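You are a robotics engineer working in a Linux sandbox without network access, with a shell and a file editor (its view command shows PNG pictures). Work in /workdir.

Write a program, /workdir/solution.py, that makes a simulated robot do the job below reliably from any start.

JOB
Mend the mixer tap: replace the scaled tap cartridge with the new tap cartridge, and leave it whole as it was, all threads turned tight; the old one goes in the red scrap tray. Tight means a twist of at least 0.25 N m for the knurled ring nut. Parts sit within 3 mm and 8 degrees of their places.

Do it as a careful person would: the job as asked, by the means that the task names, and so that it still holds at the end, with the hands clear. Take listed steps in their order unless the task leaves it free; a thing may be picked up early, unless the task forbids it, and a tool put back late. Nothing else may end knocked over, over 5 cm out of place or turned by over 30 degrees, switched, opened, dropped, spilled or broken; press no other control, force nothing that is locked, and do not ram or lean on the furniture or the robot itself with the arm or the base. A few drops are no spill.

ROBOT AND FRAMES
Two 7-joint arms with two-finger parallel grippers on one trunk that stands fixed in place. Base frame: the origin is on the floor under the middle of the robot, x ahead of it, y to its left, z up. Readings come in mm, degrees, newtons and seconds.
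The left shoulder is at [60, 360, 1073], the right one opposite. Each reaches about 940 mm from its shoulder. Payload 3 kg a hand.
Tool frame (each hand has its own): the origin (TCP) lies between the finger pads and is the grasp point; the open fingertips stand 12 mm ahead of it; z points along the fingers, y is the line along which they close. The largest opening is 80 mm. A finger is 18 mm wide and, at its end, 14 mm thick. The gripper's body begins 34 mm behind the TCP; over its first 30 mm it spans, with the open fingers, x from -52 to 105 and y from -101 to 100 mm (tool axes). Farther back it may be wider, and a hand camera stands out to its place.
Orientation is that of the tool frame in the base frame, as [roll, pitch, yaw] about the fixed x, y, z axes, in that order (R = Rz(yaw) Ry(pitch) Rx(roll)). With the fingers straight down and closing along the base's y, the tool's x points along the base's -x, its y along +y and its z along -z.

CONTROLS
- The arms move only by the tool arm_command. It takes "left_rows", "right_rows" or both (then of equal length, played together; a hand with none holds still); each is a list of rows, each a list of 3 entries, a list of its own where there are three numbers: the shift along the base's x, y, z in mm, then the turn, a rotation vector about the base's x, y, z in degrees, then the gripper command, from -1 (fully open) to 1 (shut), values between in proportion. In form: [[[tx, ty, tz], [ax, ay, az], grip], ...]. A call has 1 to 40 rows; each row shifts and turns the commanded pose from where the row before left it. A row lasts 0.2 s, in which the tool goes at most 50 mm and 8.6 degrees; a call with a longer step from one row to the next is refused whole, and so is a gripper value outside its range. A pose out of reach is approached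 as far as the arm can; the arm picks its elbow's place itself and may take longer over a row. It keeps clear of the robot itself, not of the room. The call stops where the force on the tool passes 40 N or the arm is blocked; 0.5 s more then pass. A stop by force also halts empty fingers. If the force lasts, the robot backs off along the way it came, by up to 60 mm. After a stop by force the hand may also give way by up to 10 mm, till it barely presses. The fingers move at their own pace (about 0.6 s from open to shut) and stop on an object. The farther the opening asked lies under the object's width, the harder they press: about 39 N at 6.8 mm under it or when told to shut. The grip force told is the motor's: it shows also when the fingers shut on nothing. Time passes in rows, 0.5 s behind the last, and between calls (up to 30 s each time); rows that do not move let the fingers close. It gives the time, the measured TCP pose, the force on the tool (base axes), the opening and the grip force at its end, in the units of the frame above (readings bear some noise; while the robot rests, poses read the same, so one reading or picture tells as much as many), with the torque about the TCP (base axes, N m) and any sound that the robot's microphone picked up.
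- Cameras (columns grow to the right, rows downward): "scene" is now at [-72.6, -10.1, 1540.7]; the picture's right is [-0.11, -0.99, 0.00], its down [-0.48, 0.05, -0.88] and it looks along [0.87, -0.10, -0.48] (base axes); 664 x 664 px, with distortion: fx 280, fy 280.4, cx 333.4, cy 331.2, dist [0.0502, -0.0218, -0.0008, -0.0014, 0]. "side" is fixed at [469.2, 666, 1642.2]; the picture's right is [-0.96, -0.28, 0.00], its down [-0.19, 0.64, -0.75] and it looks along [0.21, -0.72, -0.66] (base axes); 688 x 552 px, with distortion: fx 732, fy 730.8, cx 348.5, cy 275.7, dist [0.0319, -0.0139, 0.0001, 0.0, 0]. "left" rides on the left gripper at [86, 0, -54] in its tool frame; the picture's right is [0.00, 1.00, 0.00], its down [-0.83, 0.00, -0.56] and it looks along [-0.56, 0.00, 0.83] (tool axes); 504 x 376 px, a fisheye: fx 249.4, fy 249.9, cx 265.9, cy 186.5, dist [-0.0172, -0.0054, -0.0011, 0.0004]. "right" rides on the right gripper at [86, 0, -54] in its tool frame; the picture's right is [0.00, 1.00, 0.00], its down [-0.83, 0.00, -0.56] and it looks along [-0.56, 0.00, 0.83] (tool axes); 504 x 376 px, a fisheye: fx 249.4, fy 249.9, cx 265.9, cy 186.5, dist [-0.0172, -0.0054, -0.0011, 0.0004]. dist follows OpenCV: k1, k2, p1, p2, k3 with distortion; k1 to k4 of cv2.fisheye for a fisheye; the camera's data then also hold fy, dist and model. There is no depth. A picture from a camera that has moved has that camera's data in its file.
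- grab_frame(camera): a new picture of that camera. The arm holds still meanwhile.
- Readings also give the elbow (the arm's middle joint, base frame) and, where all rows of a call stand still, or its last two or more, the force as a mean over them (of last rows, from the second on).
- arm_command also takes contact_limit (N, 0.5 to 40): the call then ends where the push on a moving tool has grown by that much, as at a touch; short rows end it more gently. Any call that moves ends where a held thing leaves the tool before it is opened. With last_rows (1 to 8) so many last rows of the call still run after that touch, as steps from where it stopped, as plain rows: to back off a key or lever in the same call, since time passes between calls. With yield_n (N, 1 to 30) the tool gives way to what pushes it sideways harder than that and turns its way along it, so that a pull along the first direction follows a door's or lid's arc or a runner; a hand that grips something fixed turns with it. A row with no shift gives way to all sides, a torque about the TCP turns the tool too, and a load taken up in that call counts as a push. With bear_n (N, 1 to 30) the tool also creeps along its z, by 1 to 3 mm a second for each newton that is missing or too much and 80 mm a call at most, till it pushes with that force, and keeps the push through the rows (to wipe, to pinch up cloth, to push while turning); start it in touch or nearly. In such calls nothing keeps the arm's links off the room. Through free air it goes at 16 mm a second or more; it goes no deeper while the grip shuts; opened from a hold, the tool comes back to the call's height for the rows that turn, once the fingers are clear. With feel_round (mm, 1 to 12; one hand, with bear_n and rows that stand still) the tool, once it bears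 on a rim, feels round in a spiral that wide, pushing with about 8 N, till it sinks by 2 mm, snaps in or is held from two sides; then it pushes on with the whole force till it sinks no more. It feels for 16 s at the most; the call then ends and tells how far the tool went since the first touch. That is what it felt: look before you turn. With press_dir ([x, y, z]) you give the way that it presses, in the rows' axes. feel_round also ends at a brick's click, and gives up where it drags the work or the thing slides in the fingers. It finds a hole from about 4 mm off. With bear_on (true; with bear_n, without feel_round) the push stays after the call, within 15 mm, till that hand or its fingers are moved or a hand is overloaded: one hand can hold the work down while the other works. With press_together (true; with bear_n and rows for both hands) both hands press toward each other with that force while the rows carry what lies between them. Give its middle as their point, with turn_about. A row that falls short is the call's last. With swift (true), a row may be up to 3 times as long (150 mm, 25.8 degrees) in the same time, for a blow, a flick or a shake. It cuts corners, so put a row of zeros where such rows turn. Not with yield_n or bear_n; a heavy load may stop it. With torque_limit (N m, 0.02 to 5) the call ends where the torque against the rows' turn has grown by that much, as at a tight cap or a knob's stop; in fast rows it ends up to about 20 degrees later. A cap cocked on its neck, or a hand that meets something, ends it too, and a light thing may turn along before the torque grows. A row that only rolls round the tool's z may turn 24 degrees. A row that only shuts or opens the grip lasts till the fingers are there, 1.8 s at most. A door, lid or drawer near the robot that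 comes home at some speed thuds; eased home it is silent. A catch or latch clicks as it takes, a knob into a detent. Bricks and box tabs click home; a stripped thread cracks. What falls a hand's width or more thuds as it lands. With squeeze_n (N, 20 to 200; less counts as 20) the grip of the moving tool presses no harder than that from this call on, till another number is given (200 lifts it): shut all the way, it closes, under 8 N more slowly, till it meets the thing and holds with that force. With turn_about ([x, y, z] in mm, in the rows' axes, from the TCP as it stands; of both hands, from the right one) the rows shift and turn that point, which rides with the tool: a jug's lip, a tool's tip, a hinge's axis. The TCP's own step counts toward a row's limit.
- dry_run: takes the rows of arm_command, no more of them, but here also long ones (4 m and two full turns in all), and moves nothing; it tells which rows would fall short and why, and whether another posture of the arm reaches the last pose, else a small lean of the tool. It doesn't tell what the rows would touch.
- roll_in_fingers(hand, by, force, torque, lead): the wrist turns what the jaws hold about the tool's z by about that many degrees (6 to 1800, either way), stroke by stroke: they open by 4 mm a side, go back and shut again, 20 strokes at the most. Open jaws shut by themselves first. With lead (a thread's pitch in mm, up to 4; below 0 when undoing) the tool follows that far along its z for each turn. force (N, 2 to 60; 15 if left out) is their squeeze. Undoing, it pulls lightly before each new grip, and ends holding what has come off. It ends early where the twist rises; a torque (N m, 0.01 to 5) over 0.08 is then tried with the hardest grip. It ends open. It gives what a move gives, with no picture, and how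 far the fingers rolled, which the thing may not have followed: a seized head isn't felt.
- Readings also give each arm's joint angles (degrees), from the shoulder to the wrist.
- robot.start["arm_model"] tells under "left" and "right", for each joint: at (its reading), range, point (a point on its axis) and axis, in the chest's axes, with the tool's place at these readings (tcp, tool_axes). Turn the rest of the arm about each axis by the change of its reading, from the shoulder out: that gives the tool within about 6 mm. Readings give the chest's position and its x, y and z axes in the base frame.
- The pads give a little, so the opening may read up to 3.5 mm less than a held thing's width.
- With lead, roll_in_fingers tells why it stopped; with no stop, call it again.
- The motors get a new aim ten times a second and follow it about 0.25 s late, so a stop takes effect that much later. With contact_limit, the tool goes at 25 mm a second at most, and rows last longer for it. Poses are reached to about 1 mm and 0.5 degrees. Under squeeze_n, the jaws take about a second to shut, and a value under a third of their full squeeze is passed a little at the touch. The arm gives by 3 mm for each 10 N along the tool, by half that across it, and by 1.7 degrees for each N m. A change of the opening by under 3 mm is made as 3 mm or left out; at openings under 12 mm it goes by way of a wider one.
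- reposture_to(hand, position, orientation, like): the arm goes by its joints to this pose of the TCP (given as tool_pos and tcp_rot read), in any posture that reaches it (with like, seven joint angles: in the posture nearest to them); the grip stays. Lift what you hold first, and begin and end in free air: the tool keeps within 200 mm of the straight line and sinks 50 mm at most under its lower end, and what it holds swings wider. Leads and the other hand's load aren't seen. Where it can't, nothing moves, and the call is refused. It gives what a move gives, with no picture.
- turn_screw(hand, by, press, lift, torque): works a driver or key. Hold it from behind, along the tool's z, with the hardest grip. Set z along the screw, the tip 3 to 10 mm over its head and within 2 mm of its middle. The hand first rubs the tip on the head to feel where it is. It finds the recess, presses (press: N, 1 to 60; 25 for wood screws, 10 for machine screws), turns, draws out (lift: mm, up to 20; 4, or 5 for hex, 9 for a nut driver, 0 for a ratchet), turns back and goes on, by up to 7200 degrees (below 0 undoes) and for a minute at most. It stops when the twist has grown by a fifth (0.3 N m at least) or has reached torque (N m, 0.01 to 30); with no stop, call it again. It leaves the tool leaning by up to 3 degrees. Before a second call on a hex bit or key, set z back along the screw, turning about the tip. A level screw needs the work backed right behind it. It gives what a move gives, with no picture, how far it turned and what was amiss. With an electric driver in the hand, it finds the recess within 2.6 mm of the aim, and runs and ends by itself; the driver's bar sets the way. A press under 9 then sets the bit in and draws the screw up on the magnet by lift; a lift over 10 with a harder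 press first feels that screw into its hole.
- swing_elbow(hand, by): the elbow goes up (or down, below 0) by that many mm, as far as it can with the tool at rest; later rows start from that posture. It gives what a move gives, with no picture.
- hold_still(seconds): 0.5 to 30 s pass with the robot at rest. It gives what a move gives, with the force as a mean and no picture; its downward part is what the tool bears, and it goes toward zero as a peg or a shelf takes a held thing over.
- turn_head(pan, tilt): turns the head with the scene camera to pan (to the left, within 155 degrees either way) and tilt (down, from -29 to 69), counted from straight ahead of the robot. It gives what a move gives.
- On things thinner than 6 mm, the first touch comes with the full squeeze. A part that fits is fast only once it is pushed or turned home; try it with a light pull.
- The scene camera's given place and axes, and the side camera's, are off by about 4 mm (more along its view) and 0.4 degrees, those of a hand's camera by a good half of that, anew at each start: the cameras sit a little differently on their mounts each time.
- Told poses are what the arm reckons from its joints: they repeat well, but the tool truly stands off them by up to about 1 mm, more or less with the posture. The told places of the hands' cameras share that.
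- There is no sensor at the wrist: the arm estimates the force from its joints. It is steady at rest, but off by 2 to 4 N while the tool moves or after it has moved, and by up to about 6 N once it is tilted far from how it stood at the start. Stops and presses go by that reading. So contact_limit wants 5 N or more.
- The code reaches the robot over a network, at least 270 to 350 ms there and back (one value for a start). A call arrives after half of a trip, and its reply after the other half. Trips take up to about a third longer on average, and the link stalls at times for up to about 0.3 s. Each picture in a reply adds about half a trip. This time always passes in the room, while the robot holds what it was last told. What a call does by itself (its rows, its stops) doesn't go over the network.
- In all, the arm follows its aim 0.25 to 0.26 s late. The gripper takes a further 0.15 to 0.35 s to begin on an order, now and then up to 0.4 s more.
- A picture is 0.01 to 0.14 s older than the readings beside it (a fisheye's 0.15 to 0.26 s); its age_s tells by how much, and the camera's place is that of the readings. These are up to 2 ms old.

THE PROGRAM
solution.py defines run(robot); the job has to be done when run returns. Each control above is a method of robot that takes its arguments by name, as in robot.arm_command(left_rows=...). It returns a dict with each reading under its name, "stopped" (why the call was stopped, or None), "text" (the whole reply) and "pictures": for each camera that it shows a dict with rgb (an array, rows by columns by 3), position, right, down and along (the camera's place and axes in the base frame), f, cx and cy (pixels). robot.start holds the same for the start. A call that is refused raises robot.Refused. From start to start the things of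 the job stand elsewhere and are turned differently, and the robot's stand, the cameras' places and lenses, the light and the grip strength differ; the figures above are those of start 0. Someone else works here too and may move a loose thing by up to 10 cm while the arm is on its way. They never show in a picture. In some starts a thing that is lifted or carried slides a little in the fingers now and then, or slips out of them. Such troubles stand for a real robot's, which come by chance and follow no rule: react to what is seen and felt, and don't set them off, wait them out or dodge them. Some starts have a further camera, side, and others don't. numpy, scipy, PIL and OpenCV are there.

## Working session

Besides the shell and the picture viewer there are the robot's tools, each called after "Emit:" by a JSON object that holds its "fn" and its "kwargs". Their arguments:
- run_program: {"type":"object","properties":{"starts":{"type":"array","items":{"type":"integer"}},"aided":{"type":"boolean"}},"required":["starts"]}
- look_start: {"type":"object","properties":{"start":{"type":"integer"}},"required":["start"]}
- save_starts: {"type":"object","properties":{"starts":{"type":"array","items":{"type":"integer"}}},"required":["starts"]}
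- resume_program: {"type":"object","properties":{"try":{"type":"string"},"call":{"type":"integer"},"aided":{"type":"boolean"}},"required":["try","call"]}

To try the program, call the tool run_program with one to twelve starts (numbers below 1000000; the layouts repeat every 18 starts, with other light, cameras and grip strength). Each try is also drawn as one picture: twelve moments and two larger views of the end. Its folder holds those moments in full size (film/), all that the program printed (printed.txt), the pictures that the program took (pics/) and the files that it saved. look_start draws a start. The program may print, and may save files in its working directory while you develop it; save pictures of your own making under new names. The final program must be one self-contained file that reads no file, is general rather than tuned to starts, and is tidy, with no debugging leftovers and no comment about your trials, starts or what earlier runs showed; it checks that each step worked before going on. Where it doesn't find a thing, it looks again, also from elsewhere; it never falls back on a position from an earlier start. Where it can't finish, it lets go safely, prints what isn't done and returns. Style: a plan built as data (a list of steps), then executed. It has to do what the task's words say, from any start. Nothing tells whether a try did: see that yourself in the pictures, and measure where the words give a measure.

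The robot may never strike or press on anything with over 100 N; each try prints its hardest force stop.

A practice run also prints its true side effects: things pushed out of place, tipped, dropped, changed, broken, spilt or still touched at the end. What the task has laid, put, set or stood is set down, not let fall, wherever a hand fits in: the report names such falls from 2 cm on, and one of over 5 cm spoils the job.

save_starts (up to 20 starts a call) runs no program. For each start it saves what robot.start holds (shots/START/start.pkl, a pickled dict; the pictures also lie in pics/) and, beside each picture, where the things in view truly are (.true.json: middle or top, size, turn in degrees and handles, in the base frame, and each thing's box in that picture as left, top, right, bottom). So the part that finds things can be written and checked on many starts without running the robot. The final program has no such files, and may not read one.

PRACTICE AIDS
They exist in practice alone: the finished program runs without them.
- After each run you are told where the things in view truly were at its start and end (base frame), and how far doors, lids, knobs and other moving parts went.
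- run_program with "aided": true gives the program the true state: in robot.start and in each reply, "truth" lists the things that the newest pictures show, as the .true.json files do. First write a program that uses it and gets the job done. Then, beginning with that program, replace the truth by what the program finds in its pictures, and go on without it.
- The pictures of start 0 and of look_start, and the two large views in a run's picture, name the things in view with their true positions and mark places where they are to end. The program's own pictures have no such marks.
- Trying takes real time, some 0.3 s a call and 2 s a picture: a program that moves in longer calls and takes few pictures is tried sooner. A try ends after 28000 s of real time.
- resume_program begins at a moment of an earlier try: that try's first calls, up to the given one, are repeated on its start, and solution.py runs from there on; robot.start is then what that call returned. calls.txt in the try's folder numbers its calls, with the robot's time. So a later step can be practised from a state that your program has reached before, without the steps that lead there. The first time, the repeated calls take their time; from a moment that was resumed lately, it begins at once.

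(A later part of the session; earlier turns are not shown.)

```bash
cd /workdir; ls; ls dev; cat dev/lib.py; cat dev/cam.py; cat dev/mont.py; cat dev/pr.sh
```

```text
dev
m.png
m1.png
m2.png
m_scene0.png
m_scene1.png
m_side.png
pics
runs
shots
solution.py
start0
t_list.py
v1.png
v17.png
v2.png
calib0.py
cam.py
e1.py
e10.py
e11.py
e2.py
e3.py
e4.py
e5.py
e6.py
e7.py
e8.py
e9.py
lib.py
mont.py
pr.sh
import numpy as np, cv2, json, pickle
from scipy.spatial.transform import Rotation as Rot
def R_of(rpy): return Rot.from_euler('xyz',rpy,degrees=True).as_matrix()
def Rz(a): return Rot.from_euler('z',a,degrees=True).as_matrix()
DOWN=np.diag([-1.,1,-1])
def down(yaw=0,pitch=0): return Rz(yaw)@Rot.from_euler('y',-pitch,degrees=True).as_matrix()@DOWN
def g_of(w): return float(np.clip(1-w/40,-1,1))
class Arm:
    def __init__(s,robot,hand,state):
        s.r=robot;s.h=hand;s.st=state;s.grip=g_of(s.get('opening'))
        if abs(s.get('finger_force'))>5: s.grip=1.0
    def get(s,k): return s.st['last'][f'{s.h}_{k}']
    @property
    def p(s): return np.array(s.get('tool_pos'),float)
    @property
    def R(s): return R_of(s.get('tcp_rot'))
    def note(s,o,tag=''):
        if f'{s.h}_tool_pos' in o: s.st['last']=o
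        print(tag,'t',o.get('t'),s.h,s.get('tool_pos'),s.get('tcp_rot'),'F',s.get('force'),'T',s.get('ft_torque'),'open',s.get('opening'),s.get('finger_force'),'STOP' if o.get('stopped') else '',(o.get('stopped') or '')[:110])
        ex=[l for l in o['text'].split('\n') if not l.startswith(('left_','right_','t:','chest','head','left joints','right joints','stops so far','stopped in'))]
        if ex: print('     ',ex)
        return o
    def rows(s,rows,tag='',**k):
        return s.note(s.r.arm_command(**{s.h+'_rows':rows},**k),tag)
    def go(s,p=None,R=None,grip=None,step=40,turn=8,tag='go',hold=0,**k):
        if grip is not None: s.grip=grip
        d=(np.array(p,float)-s.p) if p is not None else np.zeros(3)
        w=Rot.from_matrix(R@s.R.T).as_rotvec(degrees=True) if R is not None else np.zeros(3)
        n=max(1,int(np.ceil(max(np.linalg.norm(d)/step,np.linalg.norm(w)/turn))))
        rows=[[(d/n).tolist(),(w/n).tolist(),s.grip]]*n+[[[0,0,0],[0,0,0],s.grip]]*hold
        while rows:
            o=s.rows(rows[:40],tag,**k);rows=rows[40:]
            if o['stopped']:break
        return o
    def by(s,d,**k): return s.go(s.p+np.array(d,float),**k)
    def jaws(s,w,**k):
        s.grip=g_of(w); return s.rows([[[0,0,0],[0,0,0],s.grip]],'jaws',**k)
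    def pic(s,cam=None):
        return s.r.grab_frame(camera=cam or s.h)['pictures'][cam or s.h]
def setup(robot):
    st={'last':robot.start}
    return Arm(robot,'left',st),Arm(robot,'right',st)
def truth(o,name):
    for t in o.get('truth',[]):
        if t['name']==name: return t
def show(o,*names):
    for t in o.get('truth',[]):
        if any(n in t['name'] for n in names): print('   TRUE',t['name'],t.get('centre'),t.get('yaw'),t.get('tilt'),t.get('foot_top_z'))
Z=[0,0,0]
def look(A,*n):
    o=A.r.grab_frame(camera=A.h); show(o,*n); return o
def fine(A,p,R,tol=.35):
    for i in range(4):
        if np.abs(A.p-p).max()<tol: break
        A.go(p,R,tag='fine')
class Drop(Exception): pass
def chk(o):
    if o['stopped'] and 'left the tool' in o['stopped']: raise Drop()
def park(L,P,z,yaw,w=70):
    chk(L.go([*P,L.p[2]],down(yaw),step=25))
    chk(L.go([*P,z+15],down(yaw)))
    L.go([*P,z-8],down(yaw),contact_limit=6,step=2)
    L.pic()
    L.jaws(w); L.by([0,0,60]); look(L,'tap','nut')
    L.go([*P,1130],down(yaw))
def where(A,name):
    for cam in (A.h,'scene','side'):
        t=truth(A.r.grab_frame(camera=cam),name)
        if t: return t
def fetch(L,name,h,yaw,w,dest,dyaw,hub=0):
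    for k in range(5):
        L.jaws(w)
        t=where(L,name); print(t)
        if t['tilt']>5: raise Drop()
        P=t['centre'][:2]; z=t['foot_top_z'][0]
        try:
            L.go([*P,1120],down(yaw)); L.go([*P,z+80],down(yaw)); L.pic(); L.go([*P,z+h],down(yaw),step=15); L.jaws(0); L.pic()
            chk(L.go([*P,1115],down(yaw),step=25)); chk(L.go([*dest,1115],down(dyaw),step=25)); look(L,name); return
        except Drop: print('drop'); L.go([*L.p[:2],1120])
import numpy as np, cv2, json, pickle
def load(path):
    d=json.load(open(path[:-4]+'.json')); d['rgb']=cv2.imread(path)[...,::-1].copy(); return d
def axes(p): return np.array([p['right'],p['down'],p['along']],float)
def K(p): return np.array([[p['f'],0,p['cx']],[0,p.get('fy',p['f']),p['cy']],[0,0,1]],float)
def project(p,X):
    X=np.asarray(X,float); c=(X-np.asarray(p['position']))@axes(p).T
    x,y,z=c[...,0],c[...,1],c[...,2]; k=list(p['dist'])
    if p['model']=='fisheye':
        r=np.hypot(x,y)+1e-12; t=np.arctan2(r,z); t2=t*t
        s=t*(1+t2*(k[0]+t2*(k[1]+t2*(k[2]+t2*k[3]))))/r; u,v=x*s,y*s
    else:
        x,y=x/z,y/z; r2=x*x+y*y; s=1+r2*(k[0]+r2*(k[1]+r2*k[4]))
        u=x*s+2*k[2]*x*y+k[3]*(r2+2*x*x); v=y*s+k[2]*(r2+2*y*y)+2*k[3]*x*y
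    return np.stack([p['f']*u+p['cx'],p['fy']*v+p['cy']],-1)
def ray(p,uv):
    uv=np.asarray(uv,float).reshape(-1,1,2)
    if p['model']=='fisheye': n=cv2.fisheye.undistortPoints(uv,K(p),np.array(p['dist'],float))
    else: n=cv2.undistortPoints(uv,K(p),np.array(p['dist'],float))
    d=np.c_[n[:,0],np.ones(len(n))]@axes(p); return d/np.linalg.norm(d,axis=1,keepdims=True)
def onplane(p,uv,z):
    d=ray(p,uv); o=np.asarray(p['position'],float); return o+d*((z-o[2])/d[:,2:3])
def tri(obs):
    A=np.zeros((3,3));b=np.zeros(3)
    for p,uv in obs:
        d=ray(p,uv)[0];M=np.eye(3)-np.outer(d,d);A+=M;b+=M@np.asarray(p['position'])
    return np.linalg.solve(A,b)
def ortho(p,c,half,z,mm=1.0):
    n=int(2*half/mm); g=(np.arange(n)-n/2+.5)*mm
    X=np.stack([c[0]-g[:,None]+0*g[None],c[1]-g[None]+0*g[:,None],np.full((n,n),z)],-1)
    uv=project(p,X).astype(np.float32)
    return cv2.remap(p['rgb'],uv[...,0],uv[...,1],cv2.INTER_CUBIC)
import sys,cv2,numpy as np,glob,os
def mont(files,out,cols=3,scale=1.0,crop=None):
    ims=[]
    for f in files:
        i=cv2.imread(f)
        if crop: i=i[crop[1]:crop[3],crop[0]:crop[2]]
        i=cv2.resize(i,None,fx=scale,fy=scale,interpolation=cv2.INTER_CUBIC if scale>1 else cv2.INTER_AREA)
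        cv2.putText(i,f.split('/')[-3][:14]+' '+os.path.basename(f)[:-4],(4,14),0,0.45,(0,255,255),1); ims.append(i)
    tile(ims,out,cols)
def tile(ims,out,cols):
    h=max(i.shape[0] for i in ims);w=max(i.shape[1] for i in ims)
    ims=[cv2.copyMakeBorder(i if i.ndim==3 else cv2.cvtColor(i,cv2.COLOR_GRAY2BGR),0,h-i.shape[0],0,w-i.shape[1],0) for i in ims]
    while len(ims)%cols: ims.append(np.zeros_like(ims[0]))
    cv2.imwrite(out,np.vstack([np.hstack(ims[i:i+cols]) for i in range(0,len(ims),cols)]))
if __name__=='__main__':
    import argparse
    a=argparse.ArgumentParser();a.add_argument('files',nargs='+');a.add_argument('-c',type=int,default=3);a.add_argument('-s',type=float,default=1);a.add_argument('-r',type=int,nargs=4);a.add_argument('-o',default='/workdir/m.png')
    a=a.parse_args();mont(a.files,a.o,a.c,a.s,a.r)
#!/bin/bash
grep -v -e '^ *\["stopped' -e "^ *\\['stops so far" /workdir/runs/$1*/printed.txt | sed 's/ q \[[^]]*\]//; s/STOP stopped in row/STOP/; s/the force on the tool changed.*/contact/' | cut -c1-${2:-200}
```

```bash
cd /workdir; ls runs; ls shots; ls shots/0 shots/0/pics; cat shots/0/pics/000_scene.true.json | head -150; cat dev/calib0.py
```

```text
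003_start0
004_start0
005_start0
006_start0
007_start10
008_start10
009_start10
010_start10
011_start10
012_start10
013_start10
014_start10
0
1
10
100
1002
101
11
12
123456
13
14
15
16
17
18
19
2
20
21
22
23
3
31337
35
38
4
4242
5
5003
56
6
654321
7
77777
8
808
9
999998
shots/0:
pics
start.pkl

shots/0/pics:
000_left.json
000_left.png
000_left.true.json
000_right.json
000_right.png
000_right.true.json
000_scene.json
000_scene.png
000_scene.true.json
000_side.json
000_side.png
000_side.true.json
{"time_s": 0.0, "things": [{"name": "new tap cartridge", "centre": [621.0, 25.0, 945.0], "size": [35.0, 37.0, 70.0], "yaw": -126.0, "tilt": 0, "foot_top_z": [910.0, 980.0], "box": [292, 382, 304, 404]}, {"name": "tap dome", "centre": [698.0, 150.0, 1036.0], "size": [52.0, 52.0, 34.0], "yaw": -90.0, "tilt": 0, "foot_top_z": [1019.0, 1053.0], "box": [248, 351, 266, 366]}, {"name": "tap lever", "centre": [698.0, 189.0, 1077.0], "size": [122.0, 43.0, 40.0], "yaw": -90.0, "tilt": 0, "foot_top_z": [1057.0, 1098.0], "box": [220, 341, 263, 355]}, {"name": "tray", "top": [622.0, -149.0, 914.0], "size": [104.0, 134.0], "yaw": -79.0}]}from cam import *
import glob,sys,re
from scipy.optimize import least_squares
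from scipy.spatial.transform import Rotation as Rot
def corrected(p,x):
    A=axes(p); q=dict(p); q['position']=np.array(p['position'])+x[:3]@A
    B=Rot.from_rotvec(np.radians(x[3:6])).as_matrix()@A
    q['right'],q['down'],q['along']=B; return q
def calib(ps,c,z0=935,verbose=True):
    mm=.5;half=140
    n=int(2*half/mm)
    os_=[cv2.cvtColor(ortho(p,c,half,z0,mm),cv2.COLOR_RGB2GRAY) for p in ps]
    W=lambda i,j:np.array([c[0]-(i-n/2+.5)*mm,c[1]-(j-n/2+.5)*mm,z0])
    M=[]
    for a in range(len(ps)):
      for b in range(a+1,len(ps)):
        for i in range(160,n-160,24):
          for j in range(48,n-48,24):
            t=os_[a][i-16:i+17,j-16:j+17]
            if t.std()<8: continue
            r=cv2.matchTemplate(os_[b][i-40:i+41,j-40:j+41],t,cv2.TM_CCOEFF_NORMED)
            y,x=np.unravel_index(r.argmax(),r.shape)
            if r[y,x]<.85 or min(y,x)<1 or max(y,x)>47: continue
            dy=.5*(r[y-1,x]-r[y+1,x])/(r[y-1,x]-2*r[y,x]+r[y+1,x]);dx=.5*(r[y,x-1]-r[y,x+1])/(r[y,x-1]-2*r[y,x]+r[y,x+1])
            M.append((a,b,project(ps[a],W(i,j)),project(ps[b],W(i+y+dy-24,j+x+dx-24))))
    A=np.array([m[0] for m in M]);B=np.array([m[1] for m in M]);U=np.array([m[2] for m in M]);V=np.array([m[3] for m in M])
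    def res(x):
        P=np.zeros((len(M),3));Q=P.copy()
        for k,p in enumerate(ps):
            q=corrected(p,x)
            if (A==k).any():P[A==k]=onplane(q,U[A==k],x[6])
            if (B==k).any():Q[B==k]=onplane(q,V[B==k],x[6])
        return np.r_[(P-Q)[:,:2].ravel(),x[:3]*.1,(x[6]-935)*FIX]
    r=least_squares(res,np.r_[np.zeros(6),z0],loss='cauchy',f_scale=.3)
    if verbose: print(len(M),r.x.round(2),'med res',np.median(np.abs(r.fun)).round(3), 'tool',(r.x[:3]@np.array([[0,1,0],[-.83,0,-.56],[-.56,0,.83]])).round(2))
    return r.x
FIX=0
if __name__=='__main__':
  for FIX in (0,30):
    calib([load(f'../runs/004_start0/pics/{k:03d}_left.png') for k in (5,7,10,12,43,48,73)],[698,190])
    calib([load(f'../runs/004_start0/pics/{k:03d}_left.png') for k in (5,7,10)],[698,190])
    calib([load(f'../runs/007_start10/pics/{k:03d}_left.png') for k in (3,6,9,25,45)]+[load('../runs/008_start10/pics/131_left.png')],[648,190])
    calib([load(f'../runs/003_start0/pics/{k:03d}_right.png') for k in (19,21,23,26,28,31)],[698,190])
```

```bash
cd /workdir; python3 dev/mont.py start0/pics/000_scene.png start0/pics/000_side.png start0/pics/000_left.png start0/pics/000_right.png -c 2 -s 1.1 -o m.png; ls runs/004_start0/pics | grep png | tr '\n' ' '; ls runs/006_start0/pics | grep png | tr '\n' ' '
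```

```text
000_left.png 000_right.png 000_scene.png 000_side.png 005_left.png 007_left.png 010_left.png 012_left.png 017_left.png 018_side.png 030_side.png 031_left.png 039_left.png 043_left.png 044_side.png 048_left.png 060_side.png 061_left.png 069_left.png 073_left.png 074_side.png 091_left.png 094_left.png 099_left.png 101_left.png 108_left.png 112_left.png 113_side.png 115_left.png 117_left.png 128_left.png 129_side.png 135_left.png 138_left.png 141_left.png 143_left.png 
```

View /workdir/m.png

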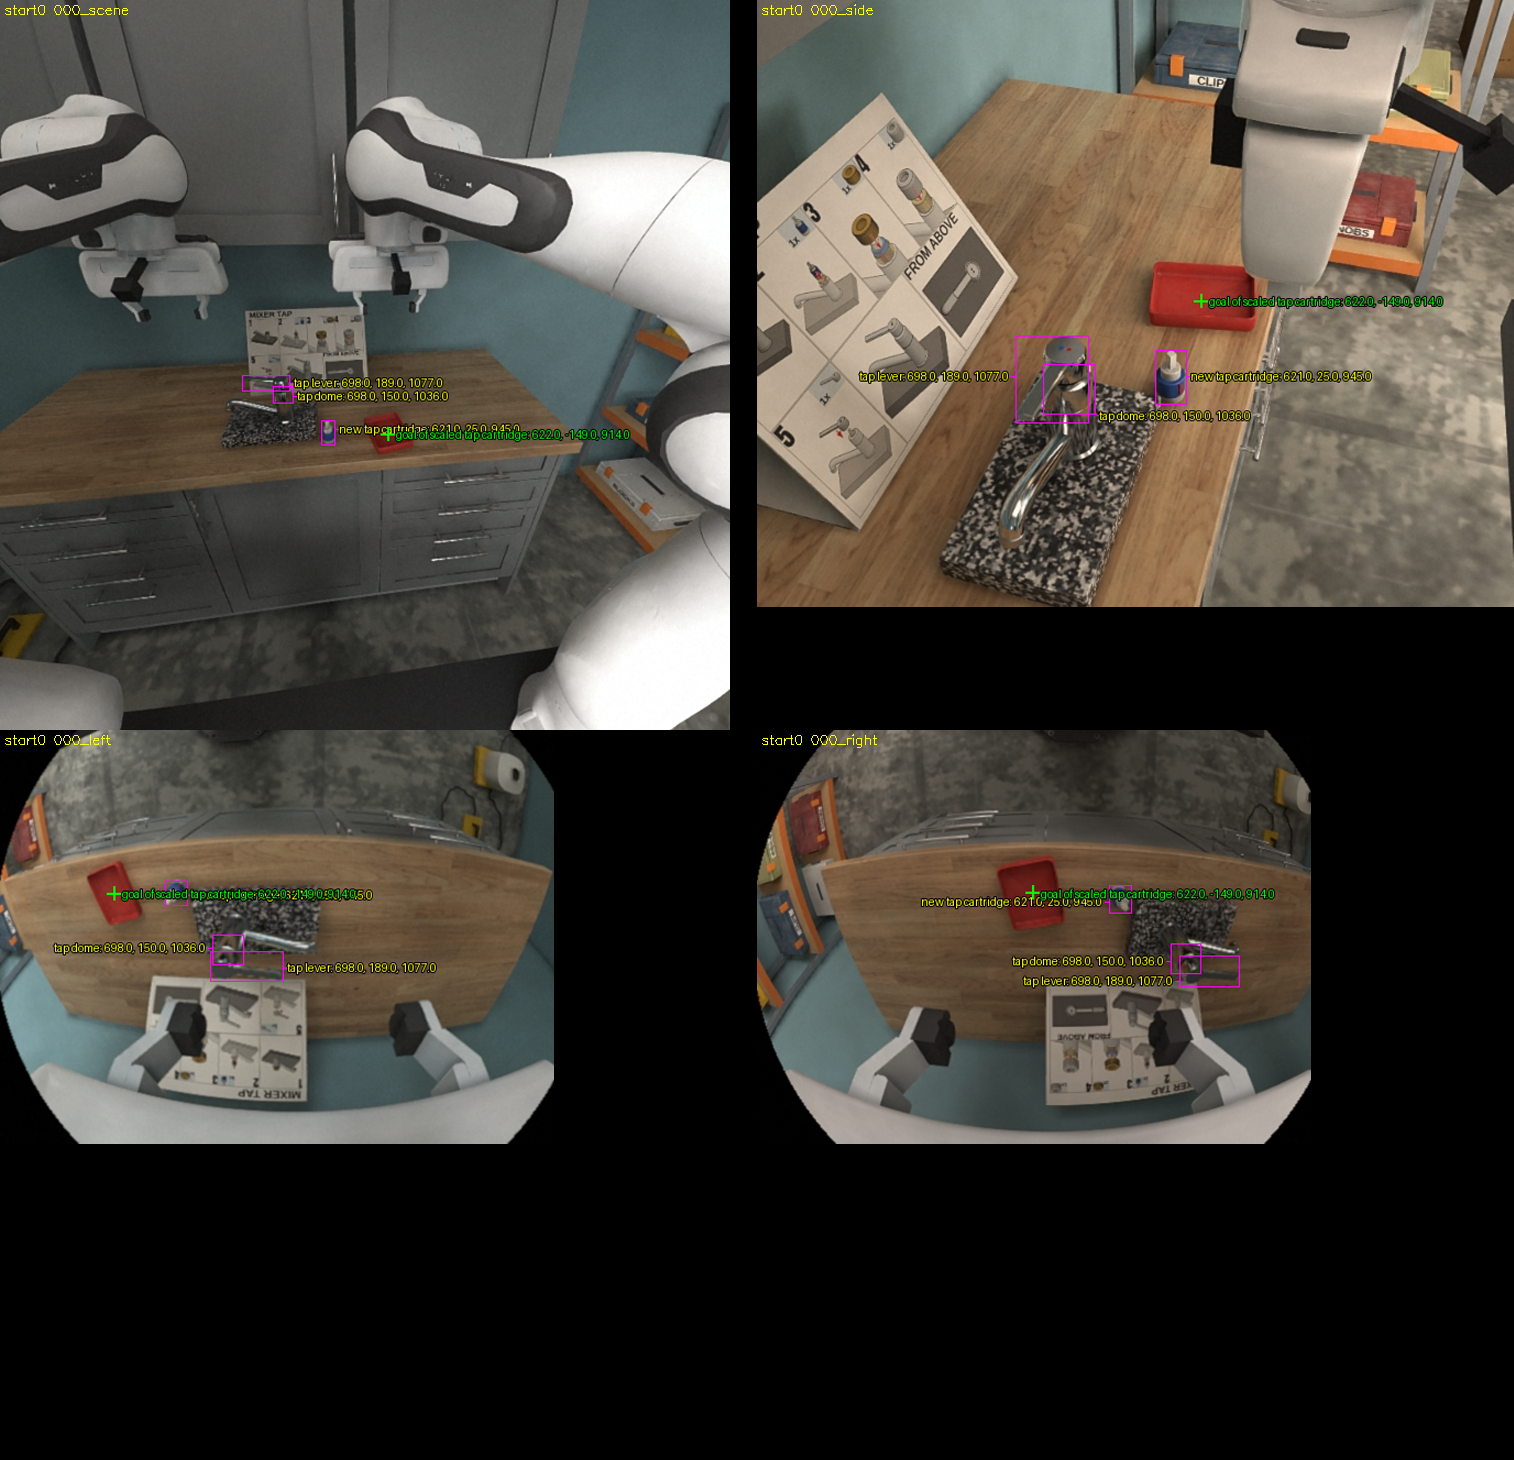

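```bash
cd /workdir; python3 dev/mont.py runs/004_start0/pics/{005,007,010,012,017,031,039,043,048,061,069,073}_left.png -c 3 -s 1.1 -o m.png; python3 dev/mont.py runs/006_start0/pics/*_left.png -c 3 -s 1.1 -o m1.png
```

```text
(no output)
```

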